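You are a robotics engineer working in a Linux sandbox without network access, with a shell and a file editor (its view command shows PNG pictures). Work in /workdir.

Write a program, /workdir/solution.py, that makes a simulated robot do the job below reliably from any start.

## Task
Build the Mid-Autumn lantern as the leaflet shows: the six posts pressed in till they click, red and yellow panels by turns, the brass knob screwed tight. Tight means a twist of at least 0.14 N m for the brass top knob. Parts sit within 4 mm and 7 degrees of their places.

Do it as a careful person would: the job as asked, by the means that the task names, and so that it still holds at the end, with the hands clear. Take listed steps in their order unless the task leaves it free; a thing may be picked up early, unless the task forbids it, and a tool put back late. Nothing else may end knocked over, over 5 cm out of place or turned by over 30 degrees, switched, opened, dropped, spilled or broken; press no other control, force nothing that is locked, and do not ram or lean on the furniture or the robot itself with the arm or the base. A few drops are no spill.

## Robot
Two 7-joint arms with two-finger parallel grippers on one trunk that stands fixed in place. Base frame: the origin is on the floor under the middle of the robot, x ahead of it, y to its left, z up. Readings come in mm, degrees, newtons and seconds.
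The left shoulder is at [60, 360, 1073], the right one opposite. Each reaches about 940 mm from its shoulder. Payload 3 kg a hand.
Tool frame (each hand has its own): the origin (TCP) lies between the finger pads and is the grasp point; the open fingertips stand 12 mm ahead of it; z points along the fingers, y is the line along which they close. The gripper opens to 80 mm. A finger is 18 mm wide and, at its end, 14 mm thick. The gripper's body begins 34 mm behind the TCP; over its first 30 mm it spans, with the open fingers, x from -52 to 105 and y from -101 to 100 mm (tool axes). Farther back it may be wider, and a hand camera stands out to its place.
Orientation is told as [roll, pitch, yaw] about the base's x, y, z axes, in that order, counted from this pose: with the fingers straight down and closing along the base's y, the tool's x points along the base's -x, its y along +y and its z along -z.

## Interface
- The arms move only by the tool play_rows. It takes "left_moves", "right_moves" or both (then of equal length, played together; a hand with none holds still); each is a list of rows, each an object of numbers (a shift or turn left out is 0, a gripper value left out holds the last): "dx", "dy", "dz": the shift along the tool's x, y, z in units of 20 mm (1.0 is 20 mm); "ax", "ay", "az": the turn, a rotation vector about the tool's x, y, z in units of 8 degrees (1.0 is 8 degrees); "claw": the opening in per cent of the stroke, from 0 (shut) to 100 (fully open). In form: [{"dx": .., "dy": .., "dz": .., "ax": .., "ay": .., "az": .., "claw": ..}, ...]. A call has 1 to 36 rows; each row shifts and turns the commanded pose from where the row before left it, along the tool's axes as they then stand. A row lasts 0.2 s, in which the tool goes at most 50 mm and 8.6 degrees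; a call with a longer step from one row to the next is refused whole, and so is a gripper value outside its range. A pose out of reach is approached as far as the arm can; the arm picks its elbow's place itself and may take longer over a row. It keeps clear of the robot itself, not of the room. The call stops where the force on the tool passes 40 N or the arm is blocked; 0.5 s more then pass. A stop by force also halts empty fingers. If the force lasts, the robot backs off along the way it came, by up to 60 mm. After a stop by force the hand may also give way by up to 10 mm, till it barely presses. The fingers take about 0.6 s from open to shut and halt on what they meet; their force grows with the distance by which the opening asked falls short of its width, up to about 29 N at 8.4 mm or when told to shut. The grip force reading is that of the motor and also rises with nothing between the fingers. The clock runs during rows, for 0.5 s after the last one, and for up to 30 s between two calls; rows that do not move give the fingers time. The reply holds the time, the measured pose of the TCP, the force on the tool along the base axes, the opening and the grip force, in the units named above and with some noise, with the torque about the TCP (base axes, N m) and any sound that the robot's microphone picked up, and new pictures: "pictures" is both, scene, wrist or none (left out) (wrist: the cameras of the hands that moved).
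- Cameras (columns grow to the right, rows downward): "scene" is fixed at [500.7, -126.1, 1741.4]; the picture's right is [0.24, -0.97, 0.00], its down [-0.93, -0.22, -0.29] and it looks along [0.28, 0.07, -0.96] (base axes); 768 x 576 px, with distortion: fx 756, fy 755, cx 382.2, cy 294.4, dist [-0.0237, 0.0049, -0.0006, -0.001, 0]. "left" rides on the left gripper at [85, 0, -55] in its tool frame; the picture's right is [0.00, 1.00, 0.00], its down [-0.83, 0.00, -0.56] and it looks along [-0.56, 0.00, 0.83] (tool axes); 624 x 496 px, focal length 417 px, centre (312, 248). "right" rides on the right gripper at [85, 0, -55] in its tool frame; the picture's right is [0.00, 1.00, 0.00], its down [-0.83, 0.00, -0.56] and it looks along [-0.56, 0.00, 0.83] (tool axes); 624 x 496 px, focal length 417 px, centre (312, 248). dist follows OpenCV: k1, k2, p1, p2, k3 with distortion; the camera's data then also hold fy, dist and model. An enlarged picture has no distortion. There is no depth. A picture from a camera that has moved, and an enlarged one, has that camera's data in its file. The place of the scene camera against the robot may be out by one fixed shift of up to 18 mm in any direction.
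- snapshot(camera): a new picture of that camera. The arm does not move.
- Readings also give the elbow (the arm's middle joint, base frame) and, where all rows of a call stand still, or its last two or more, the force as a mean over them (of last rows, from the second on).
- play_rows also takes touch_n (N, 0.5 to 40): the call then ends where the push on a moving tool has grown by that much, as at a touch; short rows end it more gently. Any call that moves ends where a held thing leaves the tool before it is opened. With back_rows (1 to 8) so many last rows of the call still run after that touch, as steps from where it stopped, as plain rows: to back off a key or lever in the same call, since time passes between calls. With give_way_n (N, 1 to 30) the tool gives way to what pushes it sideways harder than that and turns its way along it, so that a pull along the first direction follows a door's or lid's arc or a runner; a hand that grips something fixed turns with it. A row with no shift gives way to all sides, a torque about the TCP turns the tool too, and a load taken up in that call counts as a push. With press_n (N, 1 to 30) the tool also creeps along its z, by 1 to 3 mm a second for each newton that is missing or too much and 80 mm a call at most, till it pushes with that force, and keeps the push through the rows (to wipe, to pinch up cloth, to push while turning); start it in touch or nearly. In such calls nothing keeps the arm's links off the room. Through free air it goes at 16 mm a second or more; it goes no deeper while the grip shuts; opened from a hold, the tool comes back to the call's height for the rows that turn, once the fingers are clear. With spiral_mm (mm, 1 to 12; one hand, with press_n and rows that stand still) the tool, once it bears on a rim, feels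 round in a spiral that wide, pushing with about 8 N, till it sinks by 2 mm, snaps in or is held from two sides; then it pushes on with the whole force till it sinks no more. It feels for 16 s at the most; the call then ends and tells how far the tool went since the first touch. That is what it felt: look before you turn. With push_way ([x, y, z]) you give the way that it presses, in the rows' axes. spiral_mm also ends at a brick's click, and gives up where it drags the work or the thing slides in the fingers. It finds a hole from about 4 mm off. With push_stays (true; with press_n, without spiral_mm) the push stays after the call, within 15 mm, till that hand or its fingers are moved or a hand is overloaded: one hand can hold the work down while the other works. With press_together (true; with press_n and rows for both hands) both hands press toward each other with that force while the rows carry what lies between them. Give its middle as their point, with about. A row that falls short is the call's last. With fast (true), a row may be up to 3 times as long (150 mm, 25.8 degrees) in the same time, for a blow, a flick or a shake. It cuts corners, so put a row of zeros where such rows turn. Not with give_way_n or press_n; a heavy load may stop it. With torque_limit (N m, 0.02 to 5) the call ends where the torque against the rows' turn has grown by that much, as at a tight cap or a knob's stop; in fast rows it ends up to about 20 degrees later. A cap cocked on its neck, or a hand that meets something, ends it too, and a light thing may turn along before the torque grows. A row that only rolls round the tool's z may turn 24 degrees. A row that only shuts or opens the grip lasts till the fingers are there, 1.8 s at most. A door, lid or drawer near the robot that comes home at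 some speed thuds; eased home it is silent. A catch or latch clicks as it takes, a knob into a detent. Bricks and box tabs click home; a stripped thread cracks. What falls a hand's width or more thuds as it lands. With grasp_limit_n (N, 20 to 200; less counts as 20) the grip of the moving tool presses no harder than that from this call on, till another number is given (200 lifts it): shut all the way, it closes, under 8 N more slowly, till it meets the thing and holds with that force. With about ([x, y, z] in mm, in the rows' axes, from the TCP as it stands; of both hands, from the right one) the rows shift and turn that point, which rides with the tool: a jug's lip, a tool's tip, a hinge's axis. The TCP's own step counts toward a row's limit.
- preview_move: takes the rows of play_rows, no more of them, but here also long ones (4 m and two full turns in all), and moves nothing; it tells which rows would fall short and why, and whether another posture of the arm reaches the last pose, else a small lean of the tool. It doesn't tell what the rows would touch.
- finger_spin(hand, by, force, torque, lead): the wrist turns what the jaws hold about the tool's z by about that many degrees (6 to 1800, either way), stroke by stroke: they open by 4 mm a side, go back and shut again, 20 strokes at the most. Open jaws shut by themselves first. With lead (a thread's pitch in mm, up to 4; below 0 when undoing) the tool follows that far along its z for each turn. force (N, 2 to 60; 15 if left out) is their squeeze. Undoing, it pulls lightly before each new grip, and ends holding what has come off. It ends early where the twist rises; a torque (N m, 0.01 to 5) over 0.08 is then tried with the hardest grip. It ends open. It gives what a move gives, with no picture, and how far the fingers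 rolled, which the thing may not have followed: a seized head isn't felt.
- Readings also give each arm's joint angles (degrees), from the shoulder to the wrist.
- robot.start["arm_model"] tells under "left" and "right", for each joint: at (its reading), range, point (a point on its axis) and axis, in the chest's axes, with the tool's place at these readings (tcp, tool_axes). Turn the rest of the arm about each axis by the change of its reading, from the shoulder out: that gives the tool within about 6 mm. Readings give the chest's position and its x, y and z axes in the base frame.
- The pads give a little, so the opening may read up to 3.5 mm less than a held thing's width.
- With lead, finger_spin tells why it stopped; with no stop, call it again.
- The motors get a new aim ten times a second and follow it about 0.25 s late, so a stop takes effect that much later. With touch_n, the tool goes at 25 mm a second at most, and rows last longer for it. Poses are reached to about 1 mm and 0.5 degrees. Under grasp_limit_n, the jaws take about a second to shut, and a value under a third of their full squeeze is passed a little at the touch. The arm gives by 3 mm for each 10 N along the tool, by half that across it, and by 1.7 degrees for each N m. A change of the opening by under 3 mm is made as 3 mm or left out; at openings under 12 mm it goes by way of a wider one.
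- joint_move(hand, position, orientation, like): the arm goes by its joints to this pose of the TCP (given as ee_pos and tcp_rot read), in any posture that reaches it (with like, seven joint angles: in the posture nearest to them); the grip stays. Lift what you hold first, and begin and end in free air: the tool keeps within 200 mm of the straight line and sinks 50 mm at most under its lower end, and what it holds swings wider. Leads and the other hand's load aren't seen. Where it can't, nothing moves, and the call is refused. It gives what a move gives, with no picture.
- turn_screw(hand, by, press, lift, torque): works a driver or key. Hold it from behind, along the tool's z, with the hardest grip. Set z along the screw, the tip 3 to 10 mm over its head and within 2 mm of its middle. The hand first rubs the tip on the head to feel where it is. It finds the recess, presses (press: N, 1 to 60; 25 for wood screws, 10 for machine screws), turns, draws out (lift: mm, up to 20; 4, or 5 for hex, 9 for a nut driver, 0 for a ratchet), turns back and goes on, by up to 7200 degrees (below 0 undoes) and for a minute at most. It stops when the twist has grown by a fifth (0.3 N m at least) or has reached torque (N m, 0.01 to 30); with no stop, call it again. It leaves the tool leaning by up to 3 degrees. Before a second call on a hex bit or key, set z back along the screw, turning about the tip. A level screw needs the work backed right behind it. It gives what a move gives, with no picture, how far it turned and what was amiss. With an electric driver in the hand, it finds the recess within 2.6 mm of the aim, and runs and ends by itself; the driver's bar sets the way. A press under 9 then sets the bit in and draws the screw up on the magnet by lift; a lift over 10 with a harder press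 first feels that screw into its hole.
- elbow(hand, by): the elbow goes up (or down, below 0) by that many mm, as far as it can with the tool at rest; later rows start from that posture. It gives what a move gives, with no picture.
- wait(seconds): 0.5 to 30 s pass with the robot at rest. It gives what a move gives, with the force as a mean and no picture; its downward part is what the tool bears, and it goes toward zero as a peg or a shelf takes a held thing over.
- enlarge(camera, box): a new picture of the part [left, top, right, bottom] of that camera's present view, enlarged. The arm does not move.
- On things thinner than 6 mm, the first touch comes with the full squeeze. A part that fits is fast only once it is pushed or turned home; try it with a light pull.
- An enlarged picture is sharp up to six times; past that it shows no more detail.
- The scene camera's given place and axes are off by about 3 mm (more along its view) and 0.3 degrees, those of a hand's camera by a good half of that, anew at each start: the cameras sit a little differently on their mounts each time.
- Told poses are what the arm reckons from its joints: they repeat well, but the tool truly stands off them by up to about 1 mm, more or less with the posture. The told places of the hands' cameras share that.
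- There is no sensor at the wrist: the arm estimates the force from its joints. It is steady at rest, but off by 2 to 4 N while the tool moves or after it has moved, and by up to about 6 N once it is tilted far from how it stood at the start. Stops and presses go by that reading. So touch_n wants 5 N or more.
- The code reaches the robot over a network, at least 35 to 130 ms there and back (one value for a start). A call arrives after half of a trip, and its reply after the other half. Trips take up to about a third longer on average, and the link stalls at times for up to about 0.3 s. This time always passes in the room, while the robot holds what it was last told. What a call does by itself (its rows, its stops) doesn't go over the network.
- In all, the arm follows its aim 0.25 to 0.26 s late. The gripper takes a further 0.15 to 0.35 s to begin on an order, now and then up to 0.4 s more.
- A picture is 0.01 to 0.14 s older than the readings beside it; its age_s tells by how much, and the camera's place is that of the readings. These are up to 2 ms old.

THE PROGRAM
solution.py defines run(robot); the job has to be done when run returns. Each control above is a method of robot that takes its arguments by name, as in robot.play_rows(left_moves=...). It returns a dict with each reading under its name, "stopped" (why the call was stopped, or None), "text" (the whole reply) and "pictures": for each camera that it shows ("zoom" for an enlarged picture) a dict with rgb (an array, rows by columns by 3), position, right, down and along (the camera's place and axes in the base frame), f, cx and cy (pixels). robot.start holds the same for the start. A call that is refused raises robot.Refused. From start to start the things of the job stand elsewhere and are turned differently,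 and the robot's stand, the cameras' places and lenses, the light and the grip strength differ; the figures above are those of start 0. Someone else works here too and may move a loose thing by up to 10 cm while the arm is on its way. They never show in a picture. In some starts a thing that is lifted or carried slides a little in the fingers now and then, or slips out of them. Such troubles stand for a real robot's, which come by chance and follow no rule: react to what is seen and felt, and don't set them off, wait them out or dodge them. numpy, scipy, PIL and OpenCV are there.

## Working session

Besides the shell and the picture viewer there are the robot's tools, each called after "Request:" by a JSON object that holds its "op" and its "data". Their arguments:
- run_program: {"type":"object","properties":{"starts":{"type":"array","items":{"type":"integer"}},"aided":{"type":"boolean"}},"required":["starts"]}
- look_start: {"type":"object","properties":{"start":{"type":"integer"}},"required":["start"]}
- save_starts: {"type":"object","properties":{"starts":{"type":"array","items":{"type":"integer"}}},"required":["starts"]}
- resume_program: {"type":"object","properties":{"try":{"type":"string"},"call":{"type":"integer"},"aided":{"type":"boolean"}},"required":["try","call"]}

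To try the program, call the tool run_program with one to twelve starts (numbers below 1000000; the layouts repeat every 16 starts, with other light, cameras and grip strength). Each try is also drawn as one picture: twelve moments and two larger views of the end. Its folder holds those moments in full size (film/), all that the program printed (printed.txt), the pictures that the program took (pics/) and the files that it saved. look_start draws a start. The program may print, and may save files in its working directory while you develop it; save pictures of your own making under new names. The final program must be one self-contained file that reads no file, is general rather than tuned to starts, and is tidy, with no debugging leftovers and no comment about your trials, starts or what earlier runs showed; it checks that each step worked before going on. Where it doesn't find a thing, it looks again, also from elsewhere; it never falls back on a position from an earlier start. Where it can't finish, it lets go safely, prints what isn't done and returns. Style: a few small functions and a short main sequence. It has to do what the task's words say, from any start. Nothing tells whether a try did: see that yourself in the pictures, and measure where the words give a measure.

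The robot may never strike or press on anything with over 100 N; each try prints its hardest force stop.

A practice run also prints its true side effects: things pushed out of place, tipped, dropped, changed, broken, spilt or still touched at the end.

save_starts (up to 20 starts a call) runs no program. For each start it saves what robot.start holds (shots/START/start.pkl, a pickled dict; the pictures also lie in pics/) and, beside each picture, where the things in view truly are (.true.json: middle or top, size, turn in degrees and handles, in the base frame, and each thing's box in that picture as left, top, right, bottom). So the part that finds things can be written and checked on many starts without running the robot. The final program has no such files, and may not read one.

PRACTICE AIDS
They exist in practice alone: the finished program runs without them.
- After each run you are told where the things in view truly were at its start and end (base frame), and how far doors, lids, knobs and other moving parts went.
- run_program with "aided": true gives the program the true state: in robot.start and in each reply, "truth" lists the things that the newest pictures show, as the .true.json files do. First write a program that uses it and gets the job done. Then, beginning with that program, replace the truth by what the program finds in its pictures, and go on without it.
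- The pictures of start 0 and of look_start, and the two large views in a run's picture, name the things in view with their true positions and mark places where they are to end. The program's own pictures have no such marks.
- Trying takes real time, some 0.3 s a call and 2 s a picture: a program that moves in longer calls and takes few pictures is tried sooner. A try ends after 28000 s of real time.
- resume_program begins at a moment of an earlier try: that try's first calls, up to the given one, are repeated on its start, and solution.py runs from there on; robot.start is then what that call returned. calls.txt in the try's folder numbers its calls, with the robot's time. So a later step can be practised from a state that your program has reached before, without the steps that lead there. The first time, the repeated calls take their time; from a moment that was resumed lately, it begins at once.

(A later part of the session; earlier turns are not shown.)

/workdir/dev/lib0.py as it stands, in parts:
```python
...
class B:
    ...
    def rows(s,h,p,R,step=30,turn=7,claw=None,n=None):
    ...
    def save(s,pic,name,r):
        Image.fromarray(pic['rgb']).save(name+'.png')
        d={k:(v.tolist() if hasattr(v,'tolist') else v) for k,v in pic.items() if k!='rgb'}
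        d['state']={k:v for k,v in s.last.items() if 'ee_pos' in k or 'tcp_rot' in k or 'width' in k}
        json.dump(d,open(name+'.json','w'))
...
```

Request:
{"op": "run_program", "data": {"starts": [0,1,2,3,4,5,6,7]}}

```text
start 0: the program ran to its end; ended at 18 s after 14 calls; force stops 0; side effects: none; picture: runs/007_start0/film.png
truly, at the start (base frame, mm): lantern base middle [824.0, -41.0, 822.0], turned -94.0 degrees; red silk panel middle [626.0, -97.0, 790.0], turned 9.0 degrees; yellow silk panel middle [644.0, -207.0, 790.0], turned 9.0 degrees; red silk panel middle [632.0, -132.0, 790.0], turned 9.0 degrees; shadow drum middle [664.0, 267.0, 759.0], turned 13.0 degrees; yellow silk panel middle [650.0, -244.0, 790.0], turned 9.0 degrees; red silk panel middle [638.0, -169.0, 790.0], turned 9.0 degrees; yellow silk panel middle [657.0, -284.0, 790.0], turned 9.0 degrees; green lantern roof middle [805.0, 195.0, 741.0], turned -90.0 degrees; electric candle middle [674.0, 192.0, 762.0], turned 8.0 degrees; six-sided top frame middle [655.0, 75.0, 727.0], turned -90.0 degrees; bamboo post middle [755.0, -202.0, 797.0], turned 3.0 degrees; bamboo post middle [757.0, -244.0, 797.0], turned 3.0 degrees; bamboo post middle [759.0, -286.0, 797.0], turned 3.0 degrees; bamboo post middle [761.0, -328.0, 797.0], turned 3.0 degrees; bamboo post middle [763.0, -370.0, 797.0], turned 3.0 degrees
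truly, at the end (base frame, mm): lantern base middle [824.0, -41.0, 822.0], turned -94.0 degrees; red silk panel middle [626.0, -97.0, 790.0], turned 9.0 degrees; yellow silk panel middle [644.0, -207.0, 790.0], turned 9.0 degrees; red silk panel middle [632.0, -132.0, 790.0], turned 9.0 degrees; shadow drum middle [664.0, 267.0, 759.0], turned 13.0 degrees; yellow silk panel middle [650.0, -244.0, 790.0], turned 9.0 degrees; red silk panel middle [638.0, -169.0, 790.0], turned 9.0 degrees; yellow silk panel middle [657.0, -284.0, 790.0], turned 9.0 degrees; green lantern roof middle [805.0, 195.0, 741.0], turned -90.0 degrees; electric candle middle [674.0, 192.0, 762.0], turned 8.0 degrees; six-sided top frame middle [655.0, 75.0, 727.0], turned -90.0 degrees; bamboo post middle [755.0, -202.0, 797.0], turned 3.0 degrees; bamboo post middle [757.0, -244.0, 797.0], turned 3.0 degrees; bamboo post middle [759.0, -286.0, 797.0], turned 3.0 degrees; bamboo post middle [761.0, -328.0, 797.0], turned 3.0 degrees; bamboo post middle [763.0, -370.0, 797.0], turned 3.0 degrees

start 1: the program ran to its end; ended at 19 s after 14 calls; force stops 0; side effects: none; picture: runs/007_start1/film.png
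truly, at the start (base frame, mm): lantern base middle [814.0, -40.0, 822.0], turned -92.0 degrees; red silk panel middle [684.0, -170.0, 790.0], turned 6.0 degrees; yellow silk panel middle [696.0, -281.0, 790.0], turned 6.0 degrees; red silk panel middle [688.0, -205.0, 790.0], turned 6.0 degrees; shadow drum middle [609.0, 240.0, 759.0], turned 25.0 degrees; yellow silk panel middle [700.0, -319.0, 790.0], turned 6.0 degrees; red silk panel middle [692.0, -243.0, 790.0], turned 6.0 degrees; yellow silk panel middle [704.0, -359.0, 790.0], turned 6.0 degrees; green lantern roof middle [805.0, 195.0, 741.0], turned -90.0 degrees; electric candle middle [686.0, 281.0, 762.0], turned 160.0 degrees; six-sided top frame middle [632.0, 75.0, 727.0], turned -88.0 degrees; bamboo post middle [851.0, -194.0, 797.0], turned -4.0 degrees; bamboo post middle [848.0, -236.0, 797.0], turned -4.0 degrees; bamboo post middle [844.0, -277.0, 797.0], turned -4.0 degrees; bamboo post middle [841.0, -319.0, 797.0], turned -4.0 degrees; bamboo post middle [838.0, -361.0, 797.0], turned -4.0 degrees
truly, at the end (base frame, mm): lantern base middle [814.0, -40.0, 822.0], turned -92.0 degrees; red silk panel middle [684.0, -170.0, 790.0], turned 6.0 degrees; yellow silk panel middle [696.0, -281.0, 790.0], turned 6.0 degrees; red silk panel middle [688.0, -205.0, 790.0], turned 6.0 degrees; shadow drum middle [609.0, 240.0, 759.0], turned 25.0 degrees; yellow silk panel middle [700.0, -319.0, 790.0], turned 6.0 degrees; red silk panel middle [692.0, -243.0, 790.0], turned 6.0 degrees; yellow silk panel middle [704.0, -359.0, 790.0], turned 6.0 degrees; green lantern roof middle [805.0, 195.0, 741.0], turned -90.0 degrees; electric candle middle [686.0, 281.0, 762.0], turned 160.0 degrees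; six-sided top frame middle [632.0, 75.0, 727.0], turned -88.0 degrees; bamboo post middle [851.0, -194.0, 797.0], turned -4.0 degrees; bamboo post middle [848.0, -236.0, 797.0], turned -4.0 degrees; bamboo post middle [844.0, -277.0, 797.0], turned -4.0 degrees; bamboo post middle [841.0, -319.0, 797.0], turned -4.0 degrees; bamboo post middle [838.0, -361.0, 797.0], turned -4.0 degrees

start 2: the program ran to its end; ended at 18 s after 14 calls; force stops 0; side effects: none; picture: runs/007_start2/film.png
truly, at the start (base frame, mm): lantern base middle [812.0, -80.0, 822.0], turned -90.0 degrees; red silk panel middle [676.0, -186.0, 790.0], turned -21.0 degrees; yellow silk panel middle [635.0, -290.0, 790.0], turned -21.0 degrees; red silk panel middle [663.0, -219.0, 790.0], turned -21.0 degrees; shadow drum middle [757.0, 324.0, 759.0], turned -176.0 degrees; yellow silk panel middle [621.0, -325.0, 790.0], turned -21.0 degrees; red silk panel middle [649.0, -254.0, 790.0], turned -21.0 degrees; yellow silk panel middle [606.0, -363.0, 790.0], turned -21.0 degrees; green lantern roof middle [805.0, 145.0, 741.0], turned -90.0 degrees; electric candle middle [680.0, 253.0, 762.0], turned -50.0 degrees; six-sided top frame middle [616.0, 107.0, 727.0], turned -159.0 degrees; bamboo post middle [870.0, -220.0, 797.0], turned -6.0 degrees; bamboo post middle [866.0, -262.0, 797.0], turned -6.0 degrees; bamboo post middle [861.0, -304.0, 797.0], turned -6.0 degrees; bamboo post middle [857.0, -345.0, 797.0], turned -6.0 degrees; bamboo post middle [853.0, -387.0, 797.0], turned -6.0 degrees
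truly, at the end (base frame, mm): lantern base middle [812.0, -80.0, 822.0], turned -90.0 degrees; red silk panel middle [676.0, -186.0, 790.0], turned -21.0 degrees; yellow silk panel middle [635.0, -290.0, 790.0], turned -21.0 degrees; red silk panel middle [663.0, -219.0, 790.0], turned -21.0 degrees; shadow drum middle [757.0, 324.0, 759.0], turned -176.0 degrees; yellow silk panel middle [621.0, -325.0, 790.0], turned -21.0 degrees; red silk panel middle [649.0, -254.0, 790.0], turned -21.0 degrees; yellow silk panel middle [606.0, -363.0, 790.0], turned -21.0 degrees; green lantern roof middle [805.0, 145.0, 741.0], turned -90.0 degrees; electric candle middle [680.0, 253.0, 762.0], turned -50.0 degrees; six-sided top frame middle [616.0, 107.0, 727.0], turned -159.0 degrees; bamboo post middle [870.0, -220.0, 797.0], turned -6.0 degrees; bamboo post middle [866.0, -262.0, 797.0], turned -6.0 degrees; bamboo post middle [861.0, -304.0, 797.0], turned -6.0 degrees; bamboo post middle [857.0, -345.0, 797.0], turned -6.0 degrees; bamboo post middle [853.0, -387.0, 797.0], turned -6.0 degrees

start 3: the program ran to its end; ended at 19 s after 14 calls; force stops 0; side effects: none; picture: runs/007_start3/film.png
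truly, at the start (base frame, mm): lantern base middle [817.0, -45.0, 822.0], turned -87.0 degrees; red silk panel middle [727.0, -219.0, 790.0], turned -19.0 degrees; yellow silk panel middle [690.0, -325.0, 790.0], turned -19.0 degrees; red silk panel middle [715.0, -253.0, 790.0], turned -19.0 degrees; shadow drum middle [672.0, 384.0, 759.0], turned 96.0 degrees; yellow silk panel middle [678.0, -361.0, 790.0], turned -19.0 degrees; red silk panel middle [703.0, -289.0, 790.0], turned -19.0 degrees; yellow silk panel middle [665.0, -399.0, 790.0], turned -19.0 degrees; green lantern roof middle [805.0, 195.0, 741.0], turned -90.0 degrees; electric candle middle [596.0, 238.0, 762.0], turned -6.0 degrees; six-sided top frame middle [640.0, 90.0, 727.0], turned -80.0 degrees; bamboo post middle [863.0, -194.0, 797.0], turned -14.0 degrees; bamboo post middle [853.0, -235.0, 797.0], turned -14.0 degrees; bamboo post middle [842.0, -275.0, 797.0], turned -14.0 degrees; bamboo post middle [832.0, -316.0, 797.0], turned -14.0 degrees; bamboo post middle [822.0, -357.0, 797.0], turned -14.0 degrees
truly, at the end (base frame, mm): lantern base middle [817.0, -45.0, 822.0], turned -87.0 degrees; red silk panel middle [727.0, -219.0, 790.0], turned -19.0 degrees; yellow silk panel middle [690.0, -325.0, 790.0], turned -19.0 degrees; red silk panel middle [715.0, -253.0, 790.0], turned -19.0 degrees; shadow drum middle [672.0, 384.0, 759.0], turned 96.0 degrees; yellow silk panel middle [678.0, -361.0, 790.0], turned -19.0 degrees; red silk panel middle [703.0, -289.0, 790.0], turned -19.0 degrees; yellow silk panel middle [665.0, -399.0, 790.0], turned -19.0 degrees; green lantern roof middle [805.0, 195.0, 741.0], turned -90.0 degrees; electric candle middle [596.0, 238.0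, 762.0], turned -6.0 degrees; six-sided top frame middle [640.0, 90.0, 727.0], turned -80.0 degrees; bamboo post middle [863.0, -194.0, 797.0], turned -14.0 degrees; bamboo post middle [853.0, -235.0, 797.0], turned -14.0 degrees; bamboo post middle [842.0, -275.0, 797.0], turned -14.0 degrees; bamboo post middle [832.0, -316.0, 797.0], turned -14.0 degrees; bamboo post middle [822.0, -357.0, 797.0], turned -14.0 degrees

start 4: the program ran to its end; ended at 19 s after 14 calls; force stops 0; side effects: none; picture: runs/007_start4/film.png
truly, at the start (base frame, mm): lantern base middle [815.0, -23.0, 822.0], turned -92.0 degrees; red silk panel middle [676.0, -141.0, 790.0], turned -19.0 degrees; yellow silk panel middle [640.0, -247.0, 790.0], turned -19.0 degrees; red silk panel middle [665.0, -175.0, 790.0], turned -19.0 degrees; shadow drum middle [655.0, 227.0, 759.0], turned -7.0 degrees; yellow silk panel middle [628.0, -283.0, 790.0], turned -19.0 degrees; red silk panel middle [653.0, -211.0, 790.0], turned -19.0 degrees; yellow silk panel middle [615.0, -321.0, 790.0], turned -19.0 degrees; green lantern roof middle [805.0, 195.0, 741.0], turned -90.0 degrees; electric candle middle [783.0, 384.0, 762.0], turned -22.0 degrees; six-sided top frame middle [628.0, 50.0, 727.0], turned 6.0 degrees; bamboo post middle [863.0, -195.0, 797.0], turned -11.0 degrees; bamboo post middle [855.0, -237.0, 797.0], turned -11.0 degrees; bamboo post middle [847.0, -278.0, 797.0], turned -11.0 degrees; bamboo post middle [839.0, -319.0, 797.0], turned -11.0 degrees; bamboo post middle [832.0, -360.0, 797.0], turned -11.0 degrees
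truly, at the end (base frame, mm): lantern base middle [815.0, -23.0, 822.0], turned -92.0 degrees; red silk panel middle [676.0, -141.0, 790.0], turned -19.0 degrees; yellow silk panel middle [640.0, -247.0, 790.0], turned -19.0 degrees; red silk panel middle [665.0, -175.0, 790.0], turned -19.0 degrees; shadow drum middle [655.0, 227.0, 759.0], turned -7.0 degrees; yellow silk panel middle [628.0, -283.0, 790.0], turned -19.0 degrees; red silk panel middle [653.0, -211.0, 790.0], turned -19.0 degrees; yellow silk panel middle [615.0, -321.0, 790.0], turned -19.0 degrees; green lantern roof middle [805.0, 195.0, 741.0], turned -90.0 degrees; electric candle middle [783.0, 384.0, 762.0], turned -22.0 degrees; six-sided top frame middle [628.0, 50.0, 727.0], turned 6.0 degrees; bamboo post middle [863.0, -195.0, 797.0], turned -11.0 degrees; bamboo post middle [855.0, -237.0, 797.0], turned -11.0 degrees; bamboo post middle [847.0, -278.0, 797.0], turned -11.0 degrees; bamboo post middle [839.0, -319.0, 797.0], turned -11.0 degrees; bamboo post middle [832.0, -360.0, 797.0], turned -11.0 degrees

start 5: the program ran to its end; ended at 20 s after 14 calls; force stops 0; side effects: none; picture: runs/007_start5/film.png
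truly, at the start (base frame, mm): lantern base middle [802.0, 35.0, 822.0], turned -86.0 degrees; red silk panel middle [636.0, -138.0, 790.0], turned 0.0 degrees; yellow silk panel middle [635.0, -250.0, 790.0], turned 0.0 degrees; red silk panel middle [635.0, -174.0, 790.0], turned 0.0 degrees; shadow drum middle [747.0, 374.0, 759.0], turned -13.0 degrees; yellow silk panel middle [635.0, -288.0, 790.0], turned 0.0 degrees; red silk panel middle [635.0, -212.0, 790.0], turned 0.0 degrees; yellow silk panel middle [635.0, -328.0, 790.0], turned 0.0 degrees; green lantern roof middle [805.0, 245.0, 741.0], turned -90.0 degrees; electric candle middle [632.0, 411.0, 762.0], turned -35.0 degrees; six-sided top frame middle [635.0, 139.0, 727.0], turned 92.0 degrees; bamboo post middle [750.0, -140.0, 797.0], turned 30.0 degrees; bamboo post middle [771.0, -176.0, 797.0], turned 30.0 degrees; bamboo post middle [792.0, -212.0, 797.0], turned 30.0 degrees; bamboo post middle [813.0, -249.0, 797.0], turned 30.0 degrees; bamboo post middle [834.0, -285.0, 797.0], turned 30.0 degrees
truly, at the end (base frame, mm): lantern base middle [802.0, 35.0, 822.0], turned -86.0 degrees; red silk panel middle [636.0, -138.0, 790.0], turned 0.0 degrees; yellow silk panel middle [635.0, -250.0, 790.0], turned 0.0 degrees; red silk panel middle [635.0, -174.0, 790.0], turned 0.0 degrees; shadow drum middle [747.0, 374.0, 759.0], turned -13.0 degrees; yellow silk panel middle [635.0, -288.0, 790.0], turned 0.0 degrees; red silk panel middle [635.0, -212.0, 790.0], turned 0.0 degrees; yellow silk panel middle [635.0, -328.0, 790.0], turned 0.0 degrees; green lantern roof middle [805.0, 245.0, 741.0], turned -90.0 degrees; electric candle middle [632.0, 411.0, 762.0], turned -35.0 degrees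; six-sided top frame middle [635.0, 139.0, 727.0], turned 92.0 degrees; bamboo post middle [750.0, -140.0, 797.0], turned 30.0 degrees; bamboo post middle [771.0, -176.0, 797.0], turned 30.0 degrees; bamboo post middle [792.0, -212.0, 797.0], turned 30.0 degrees; bamboo post middle [813.0, -249.0, 797.0], turned 30.0 degrees; bamboo post middle [834.0, -285.0, 797.0], turned 30.0 degrees

start 6: the program ran to its end; ended at 18 s after 14 calls; force stops 0; side effects: none; picture: runs/007_start6/film.png
truly, at the start (base frame, mm): lantern base middle [818.0, -138.0, 822.0], turned -92.0 degrees; red silk panel middle [687.0, -274.0, 790.0], turned -18.0 degrees; yellow silk panel middle [653.0, -380.0, 790.0], turned -18.0 degrees; red silk panel middle [676.0, -308.0, 790.0], turned -18.0 degrees; shadow drum middle [612.0, 216.0, 759.0], turned 99.0 degrees; yellow silk panel middle [641.0, -416.0, 790.0], turned -18.0 degrees; red silk panel middle [664.0, -344.0, 790.0], turned -18.0 degrees; yellow silk panel middle [628.0, -454.0, 790.0], turned -18.0 degrees; green lantern roof middle [805.0, 95.0, 741.0], turned -90.0 degrees; electric candle middle [618.0, 82.0, 762.0], turned 127.0 degrees; six-sided top frame middle [652.0, -44.0, 727.0], turned -90.0 degrees; bamboo post middle [792.0, -267.0, 797.0], turned 0.0 degrees; bamboo post middle [792.0, -309.0, 797.0], turned 0.0 degrees; bamboo post middle [792.0, -351.0, 797.0], turned 0.0 degrees; bamboo post middle [792.0, -393.0, 797.0], turned 0.0 degrees; bamboo post middle [792.0, -435.0, 797.0], turned 0.0 degrees
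truly, at the end (base frame, mm): lantern base middle [818.0, -138.0, 822.0], turned -92.0 degrees; red silk panel middle [687.0, -274.0, 790.0], turned -18.0 degrees; yellow silk panel middle [653.0, -380.0, 790.0], turned -18.0 degrees; red silk panel middle [676.0, -308.0, 790.0], turned -18.0 degrees; shadow drum middle [612.0, 216.0, 759.0], turned 99.0 degrees; yellow silk panel middle [641.0, -416.0, 790.0], turned -18.0 degrees; red silk panel middle [664.0, -344.0, 790.0], turned -18.0 degrees; yellow silk panel middle [628.0, -454.0, 790.0], turned -18.0 degrees; green lantern roof middle [805.0, 95.0, 741.0], turned -90.0 degrees; electric candle middle [618.0, 82.0, 762.0], turned 127.0 degrees; six-sided top frame middle [652.0, -44.0, 727.0], turned -90.0 degrees; bamboo post middle [792.0, -267.0, 797.0], turned 0.0 degrees; bamboo post middle [792.0, -309.0, 797.0], turned 0.0 degrees; bamboo post middle [792.0, -351.0, 797.0], turned 0.0 degrees; bamboo post middle [792.0, -393.0, 797.0], turned 0.0 degrees; bamboo post middle [792.0, -435.0, 797.0], turned 0.0 degrees

start 7: the program ran to its end; ended at 18 s after 14 calls; force stops 0; side effects: none; picture: runs/007_start7/film.png
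truly, at the start (base frame, mm): lantern base middle [822.0, -95.0, 822.0], turned -85.0 degrees; red silk panel middle [667.0, -301.0, 790.0], turned 17.0 degrees; yellow silk panel middle [699.0, -408.0, 790.0], turned 17.0 degrees; red silk panel middle [677.0, -335.0, 790.0], turned 17.0 degrees; shadow drum middle [718.0, 284.0, 759.0], turned 148.0 degrees; yellow silk panel middle [710.0, -445.0, 790.0], turned 17.0 degrees; red silk panel middle [688.0, -372.0, 790.0], turned 17.0 degrees; yellow silk panel middle [721.0, -483.0, 790.0], turned 17.0 degrees; green lantern roof middle [805.0, 145.0, 741.0], turned -90.0 degrees; electric candle middle [586.0, 184.0, 762.0], turned 128.0 degrees; six-sided top frame middle [631.0, 47.0, 727.0], turned -86.0 degrees; bamboo post middle [841.0, -221.0, 797.0], turned 0.0 degrees; bamboo post middle [842.0, -263.0, 797.0], turned 0.0 degrees; bamboo post middle [842.0, -305.0, 797.0], turned 0.0 degrees; bamboo post middle [842.0, -347.0, 797.0], turned 0.0 degrees; bamboo post middle [843.0, -389.0, 797.0], turned 0.0 degrees
truly, at the end (base frame, mm): lantern base middle [822.0, -95.0, 822.0], turned -85.0 degrees; red silk panel middle [667.0, -301.0, 790.0], turned 17.0 degrees; yellow silk panel middle [699.0, -408.0, 790.0], turned 17.0 degrees; red silk panel middle [677.0, -335.0, 790.0], turned 17.0 degrees; shadow drum middle [718.0, 284.0, 759.0], turned 148.0 degrees; yellow silk panel middle [710.0, -445.0, 790.0], turned 17.0 degrees; red silk panel middle [688.0, -372.0, 790.0], turned 17.0 degrees; yellow silk panel middle [721.0, -483.0, 790.0], turned 17.0 degrees; green lantern roof middle [805.0, 145.0, 741.0], turned -90.0 degrees; electric candle middle [586.0, 184.0, 762.0], turned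 128.0 degrees; six-sided top frame middle [631.0, 47.0, 727.0], turned -86.0 degrees; bamboo post middle [841.0, -221.0, 797.0], turned 0.0 degrees; bamboo post middle [842.0, -263.0, 797.0], turned 0.0 degrees; bamboo post middle [842.0, -305.0, 797.0], turned 0.0 degrees; bamboo post middle [842.0, -347.0, 797.0], turned 0.0 degrees; bamboo post middle [843.0, -389.0, 797.0], turned 0.0 degrees
```

```bash
cd /workdir; ls; ls dev runs; cat solution.py
```

```text
dev
pics
runs
shots
solution.py
start0
tmp
dev:
e1.py
e2.py
e3.py
e4.py
e5.py
lib0.py
meas.py
mont.py

runs:
002_start0
003_start0
004_start0
005_start0
006_start0
007_start0
007_start1
007_start2
007_start3
007_start4
007_start5
007_start6
007_start7
import numpy as np, pickle, json
from PIL import Image
from scipy.spatial.transform import Rotation as Rot
R0=np.diag([-1.,1,-1])
def rot(rpy): return Rot.from_euler('xyz',rpy,degrees=True).as_matrix()@R0
class B:
    def __init__(s,robot): s.r=robot; s.last=robot.start; s.n=0
    def pose(s,h): return np.array(s.last[h+'_ee_pos'],float),rot(s.last[h+'_tcp_rot'])
    def rows(s,h,p,R,step=30,turn=7,claw=None,n=None):
        p0,Rm=s.pose(h); p=np.array(p,float)
        w=Rot.from_matrix(Rm.T@R).as_rotvec()
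        n=n or max(1,int(np.ceil(max(np.linalg.norm(p-p0)/step,np.degrees(np.linalg.norm(w))/turn))))
        out=[]
        for i in range(n):
            Ri=Rm@Rot.from_rotvec(w*i/n).as_matrix()
            d=Ri.T@(p-p0)/n/20; a=np.degrees(w)/n/8
            row=dict(zip(['dx','dy','dz','ax','ay','az'],map(float,[*d,*a])))
            if claw is not None: row['claw']=claw/0.8
            out.append(row)
        return out
    def play(s,h,rows,**k):
        s.last=s.r.play_rows(**{h+'_moves':rows},**k); return s.last
    def go(s,h,p,rpy,step=30,claw=None,show=True,**k):
        R=rot(rpy) if np.ndim(rpy)==1 else rpy
        rows=s.rows(h,p,R,step=step,claw=claw)
        for i in range(0,len(rows),36): r=s.play(h,rows[i:i+36],**k)
        if show: s.show(h,f'go {np.round(p,1).tolist()} {np.round(rpy,1).tolist() if np.ndim(rpy)==1 else ""}')
        return r
    def show(s,h,t=''):
        r=s.last
        print(t,'->',h,r['time'],r[h+'_ee_pos'],r[h+'_tcp_rot'],'F',r[h+'_wrist_force'],'T',r[h+'_wrist_torque'],'w',r[h+'_gripper_width'],r[h+'_gripper_force'],'q',r[h+'_joint angles'],r['stopped'],r.get('sound'))
    def grip(s,h,mm,n=1,**k):
        s.play(h,[{'claw':mm/0.8}]*n,**k); s.show(h,f'grip {mm}')
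    def save(s,pic,name,r):
        Image.fromarray(pic['rgb']).save(name+'.png')
        d={k:(v.tolist() if hasattr(v,'tolist') else v) for k,v in pic.items() if k!='rgb'}
        d['state']={k:v for k,v in s.last.items() if 'ee_pos' in k or 'tcp_rot' in k or 'width' in k}
        json.dump(d,open(name+'.json','w'))
    def snap(s,c,name):
        r=s.r.snapshot(camera=c); s.save(r['pictures'][c],name,r); s.__dict__['pic_'+c]=r['pictures'][c]; return r['pictures'][c]
    def cam(s,h):
        if h=='scene':
            c=s.r.start['pictures']['scene']; return c['position'],np.array([c['right'],c['down'],c['along']]),c['f'],c['cx'],c['cy']
        p,R=s.pose(h)
        M=np.array([[0,1,0],[-.8268,0,-.5625],[-.5625,0,.8268]])
        return p+R@[85,0,-55],M@R.T,416.7,312,248
    def zoom(s,h,P,half,name):
        c,M,f,cx,cy=s.cam(h); q=M@(np.array(P)-c); u,v=cx+f*q[0]/q[2],cy+f*q[1]/q[2]; r=f*half/q[2]
        W,H=(768,576) if h=='scene' else (624,496)
        box=[max(0,u-r*W/H),max(0,v-r),min(W,u+r*W/H),min(H,v+r)]
        try:
            r=s.r.enlarge(camera=h,box=[int(x) for x in box]); s.save(r['pictures']['zoom'],name,r)
        except s.r.Refused as e: print(name,'refused',e)
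def run(robot):
    b=B(robot); out=[]
    b.go('right',[480,-450,1080],[0,0,0],show=False)
    for h,y in [('left',50),('left',290),('left',None),('right',-90),('right',-330)]:
        if y is None: b.go('left',[480,450,1080],[0,0,0],show=False); continue
        b.go(h,[600,y,1085],[0,10,0],show=False); b.play(h,[{}]*2)
        out.append((h,robot.snapshot(camera=h)['pictures'][h]))
    pickle.dump(out,open('survey.pkl','wb'))
```

```bash
cd /workdir; cat dev/meas.py; cat dev/mont.py; ls runs/007_start0 runs/007_start0/pics; ls start0/pics
```

```text
import numpy as np, json, cv2
from PIL import Image
from scipy.spatial.transform import Rotation as Rot
from scipy.optimize import least_squares
class V:
    def __init__(s,name):
        d=json.load(open(name+'.json')); s.name=name
        s.rgb=np.array(Image.open(name+'.png').convert('RGB'))
        s.img=cv2.GaussianBlur(s.rgb.astype(np.float32),(0,0),1.0)
        s.C0=np.array(d['position']); s.M0=np.array([d['right'],d['down'],d['along']]); s.f=d['f']; s.c=np.array([d['cx'],d['cy']]); s.fix(np.zeros(6)); s.d=d
    def fix(s,k):
        s.C=s.C0+s.M0.T@k[:3]; s.M=Rot.from_rotvec(np.radians(k[3:])).as_matrix()@s.M0
    def proj(s,P):
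        q=(P-s.C)@s.M.T; return s.c+s.f*q[...,:2]/q[...,2:]
    def at(s,uv,z):
        d=np.append((np.array(uv)-s.c)/s.f,1)@s.M; return s.C+d*(z-s.C[2])/d[2]
def circle(c,r,n=32,a0=0,a1=360):
    a=np.radians(np.linspace(a0,a1,n,endpoint=False)); u=np.c_[np.cos(a),np.sin(a),0*a]
    return np.array(c)+r*u,np.c_[-u[:,1],u[:,0],0*a]
def seg(a,b,n=10):
    a,b=np.array(a,float),np.array(b,float); t=np.linspace(.1,.9,n)[:,None]
    return a+t*(b-a),np.tile((b-a)/np.linalg.norm(b-a),(n,1))
def arc(c,r,eye,n=24,half=80,back=False):
    a=np.degrees(np.arctan2(eye[1]-c[1],eye[0]-c[0]))+(180 if back else 0); return circle(c,r,n,a-half,a+half)
def sides(c,r,z0,z1,eye,n=12):
    d=eye[:2]-np.array(c[:2]); L=np.linalg.norm(d); a=np.arctan2(d[1],d[0]); b=np.arccos(min(1,r/L))
    return cat([seg([c[0]+r*np.cos(a+s*b),c[1]+r*np.sin(a+s*b),z0],[c[0]+r*np.cos(a+s*b),c[1]+r*np.sin(a+s*b),z1],n) for s in(-1,1)])
def cat(l): return np.vstack([a[0] for a in l]),np.vstack([a[1] for a in l])
def find(v,P,T,w,chan=None):
    uv=v.proj(P); t=v.proj(P+.01*T)-uv; t/=np.linalg.norm(t,axis=1)[:,None]; n=np.c_[-t[:,1],t[:,0]]
    k=v.f/np.median((P-v.C)@v.M[2]); W=max(2,int(w*k)); s=np.arange(-W-1,W+2)
    g=uv[:,None]+n[:,None]*s[None,:,None]
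    pr=cv2.remap(v.img,(g[...,0]-.5).astype('f4'),(g[...,1]-.5).astype('f4'),cv2.INTER_LINEAR,borderMode=cv2.BORDER_REPLICATE)
    G=np.linalg.norm(pr[:,2:]-pr[:,:-2],axis=2) if chan is None else (pr[:,2:]-pr[:,:-2])@np.array(chan,'f4'); s=s[1:-1]
    i=np.argmax(G*np.exp(-.5*(s/W)**2),1); ok=(i>0)&(i<len(s)-1); i=np.clip(i,1,len(s)-2); r=np.arange(len(i))
    a,b,c=G[r,i-1],G[r,i],G[r,i+1]; off=s[i]+np.clip(.5*(a-c)/(a-2*b+c-1e-9),-.5,.5)
    ok&=(b>5)&(uv>3).all(1)&(uv<np.array(v.rgb.shape[1::-1])-3).all(1)
    return uv+n*off[:,None],n,ok/k
def fit(views,model,p,free,widths=(3,2,1,.7,.5),cal=None,show=None,chan=None):
    p=dict(p); nc=6 if cal is None else 0; x=np.r_[[p[k] for k in free],np.zeros(nc)]
    def pts(x):
        q=dict(p,**dict(zip(free,x)))
        for v in views: v.fix(x[-6:] if nc else cal)
        return [model(type('P',(),q),v) for v in views]
    for w in widths:
        obs=[find(v,*m,w,chan) for v,m in zip(views,pts(x))]
        def res(x): return np.concatenate([((v.proj(m[0])-o[0])*o[1]).sum(1)*o[2] for v,m,o in zip(views,pts(x),obs)]+([x[-6:]*np.array([.1]*3+[1]*3)*.2] if nc else []))
        r=least_squares(res,x,loss='cauchy',f_scale=w/4); x=r.x
    print({k:round(float(a),2) for k,a in zip(free,x)},'cal',np.round(x[-6:],2) if nc else '','med res',np.round(np.median(np.abs(r.fun[r.fun!=0])),3))
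    if show is not None:
        out=[]
        for v,m in zip(views,pts(x)):
            im=v.rgb.copy()
            for u in v.proj(m[0]): cv2.circle(im,tuple(int(a) for a in np.clip(u-.5,-99,9999)*16),16,(0,255,255),-1,cv2.LINE_AA,4)
            out.append(im)
        show+=out
    return dict(p,**dict(zip(free,x))),(x[-6:] if nc else cal)
def sheet(ims,name,cols=3,sc=.8):
    ims=[cv2.resize(i,None,fx=sc,fy=sc,interpolation=cv2.INTER_AREA) for i in ims]
    while len(ims)%cols: ims.append(ims[0]*0)
    Image.fromarray(np.vstack([np.hstack(ims[i:i+cols]) for i in range(0,len(ims),cols)])).save(name)
import sys
from PIL import Image, ImageDraw
# mont.py out cols scale files...
out,cols,sc=sys.argv[1],int(sys.argv[2]),float(sys.argv[3]); fs=sys.argv[4:]
ims=[Image.open(f).convert('RGB') for f in fs]
w=int(max(i.width for i in ims)*sc); h=int(max(i.height for i in ims)*sc)
S=Image.new('RGB',(w*cols,h*((len(ims)+cols-1)//cols)))
for k,(i,f) in enumerate(zip(ims,fs)):
    i=i.resize((int(i.width*sc),int(i.height*sc)),Image.LANCZOS); ImageDraw.Draw(i).text((3,3),f.split('/')[-1],fill=(255,0,255))
    S.paste(i,(w*(k%cols),h*(k//cols)))
S.save(out)
runs/007_start0:
calls.txt
film
film.png
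pics
printed.txt
solution.py
survey.pkl

runs/007_start0/pics:
000_left.json
000_left.png
000_right.json
000_right.png
000_scene.json
000_scene.png
004_left.json
004_left.png
008_left.json
008_left.png
013_right.json
013_right.png
016_right.json
016_right.png
000_left.json
000_left.png
000_right.json
000_right.png
000_scene.json
000_scene.png
```

```bash
cd /workdir; python dev/mont.py tmp/s0.png 2 1.0 runs/007_start0/pics/{004_left,008_left,013_right,016_right}.png; python dev/mont.py tmp/s1.png 4 0.7 runs/007_start{1,2,6}/pics/{008_left,004_left,013_right,016_right}.png
```

```text
Traceback (most recent call last):
  File "/workdir/dev/mont.py", line 5, in <module>
    ims=[Image.open(f).convert('RGB') for f in fs]
         ~~~~~~~~~~^^^
FileNotFoundError: [Errno 2] No such file or directory: 'runs/007_start1/pics/016_right.png'
```

View /workdir/tmp/s0.png

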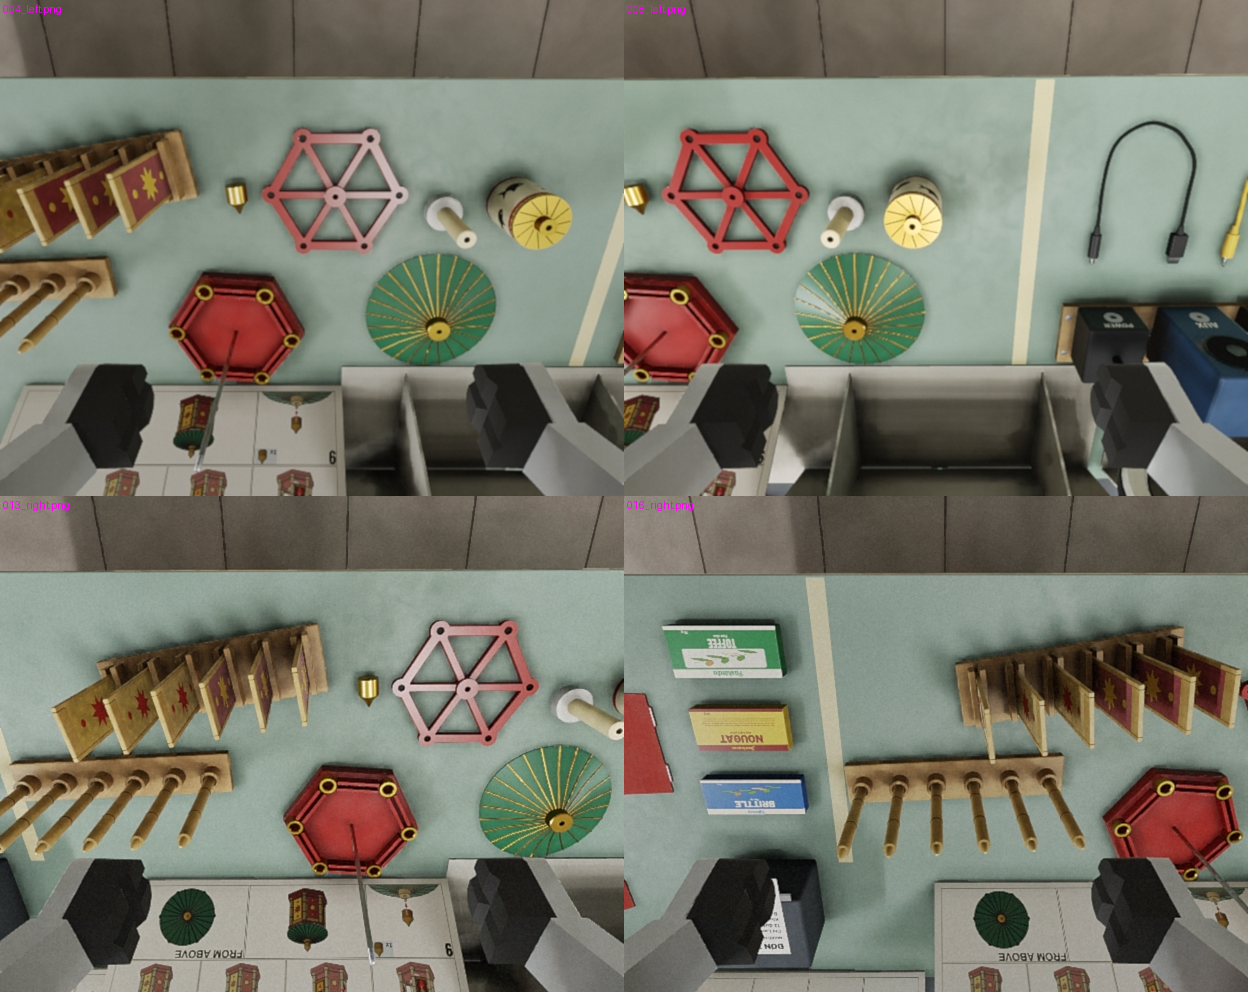

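View /workdir/tmp/s1.png

```text
The path /workdir/tmp/s1.png does not exist. Please provide a valid path.
```

View /workdir/start0/pics/000_scene.png

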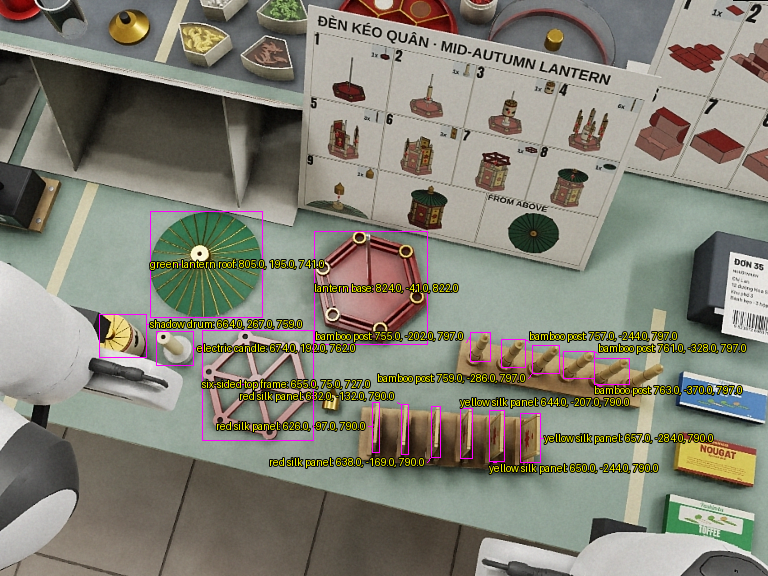

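```bash
cd /workdir; cat > dev/showsurv.py <<'E'
import sys,pickle,numpy as np,cv2
from PIL import Image
out=sys.argv[1]; sc=float(sys.argv[2]); rows=[]
for d in sys.argv[3:]:
    S=pickle.load(open(d+'/survey.pkl','rb'))
    rows.append(np.hstack([cv2.resize(S[i][1]['rgb'],None,fx=sc,fy=sc,interpolation=cv2.INTER_AREA) for i in (3,2,0,1)]))
Image.fromarray(np.vstack(rows)).save(out)
E
python dev/showsurv.py tmp/s1.png 0.7 runs/007_start{1,2,5,6}
```

```text
(no output)
```

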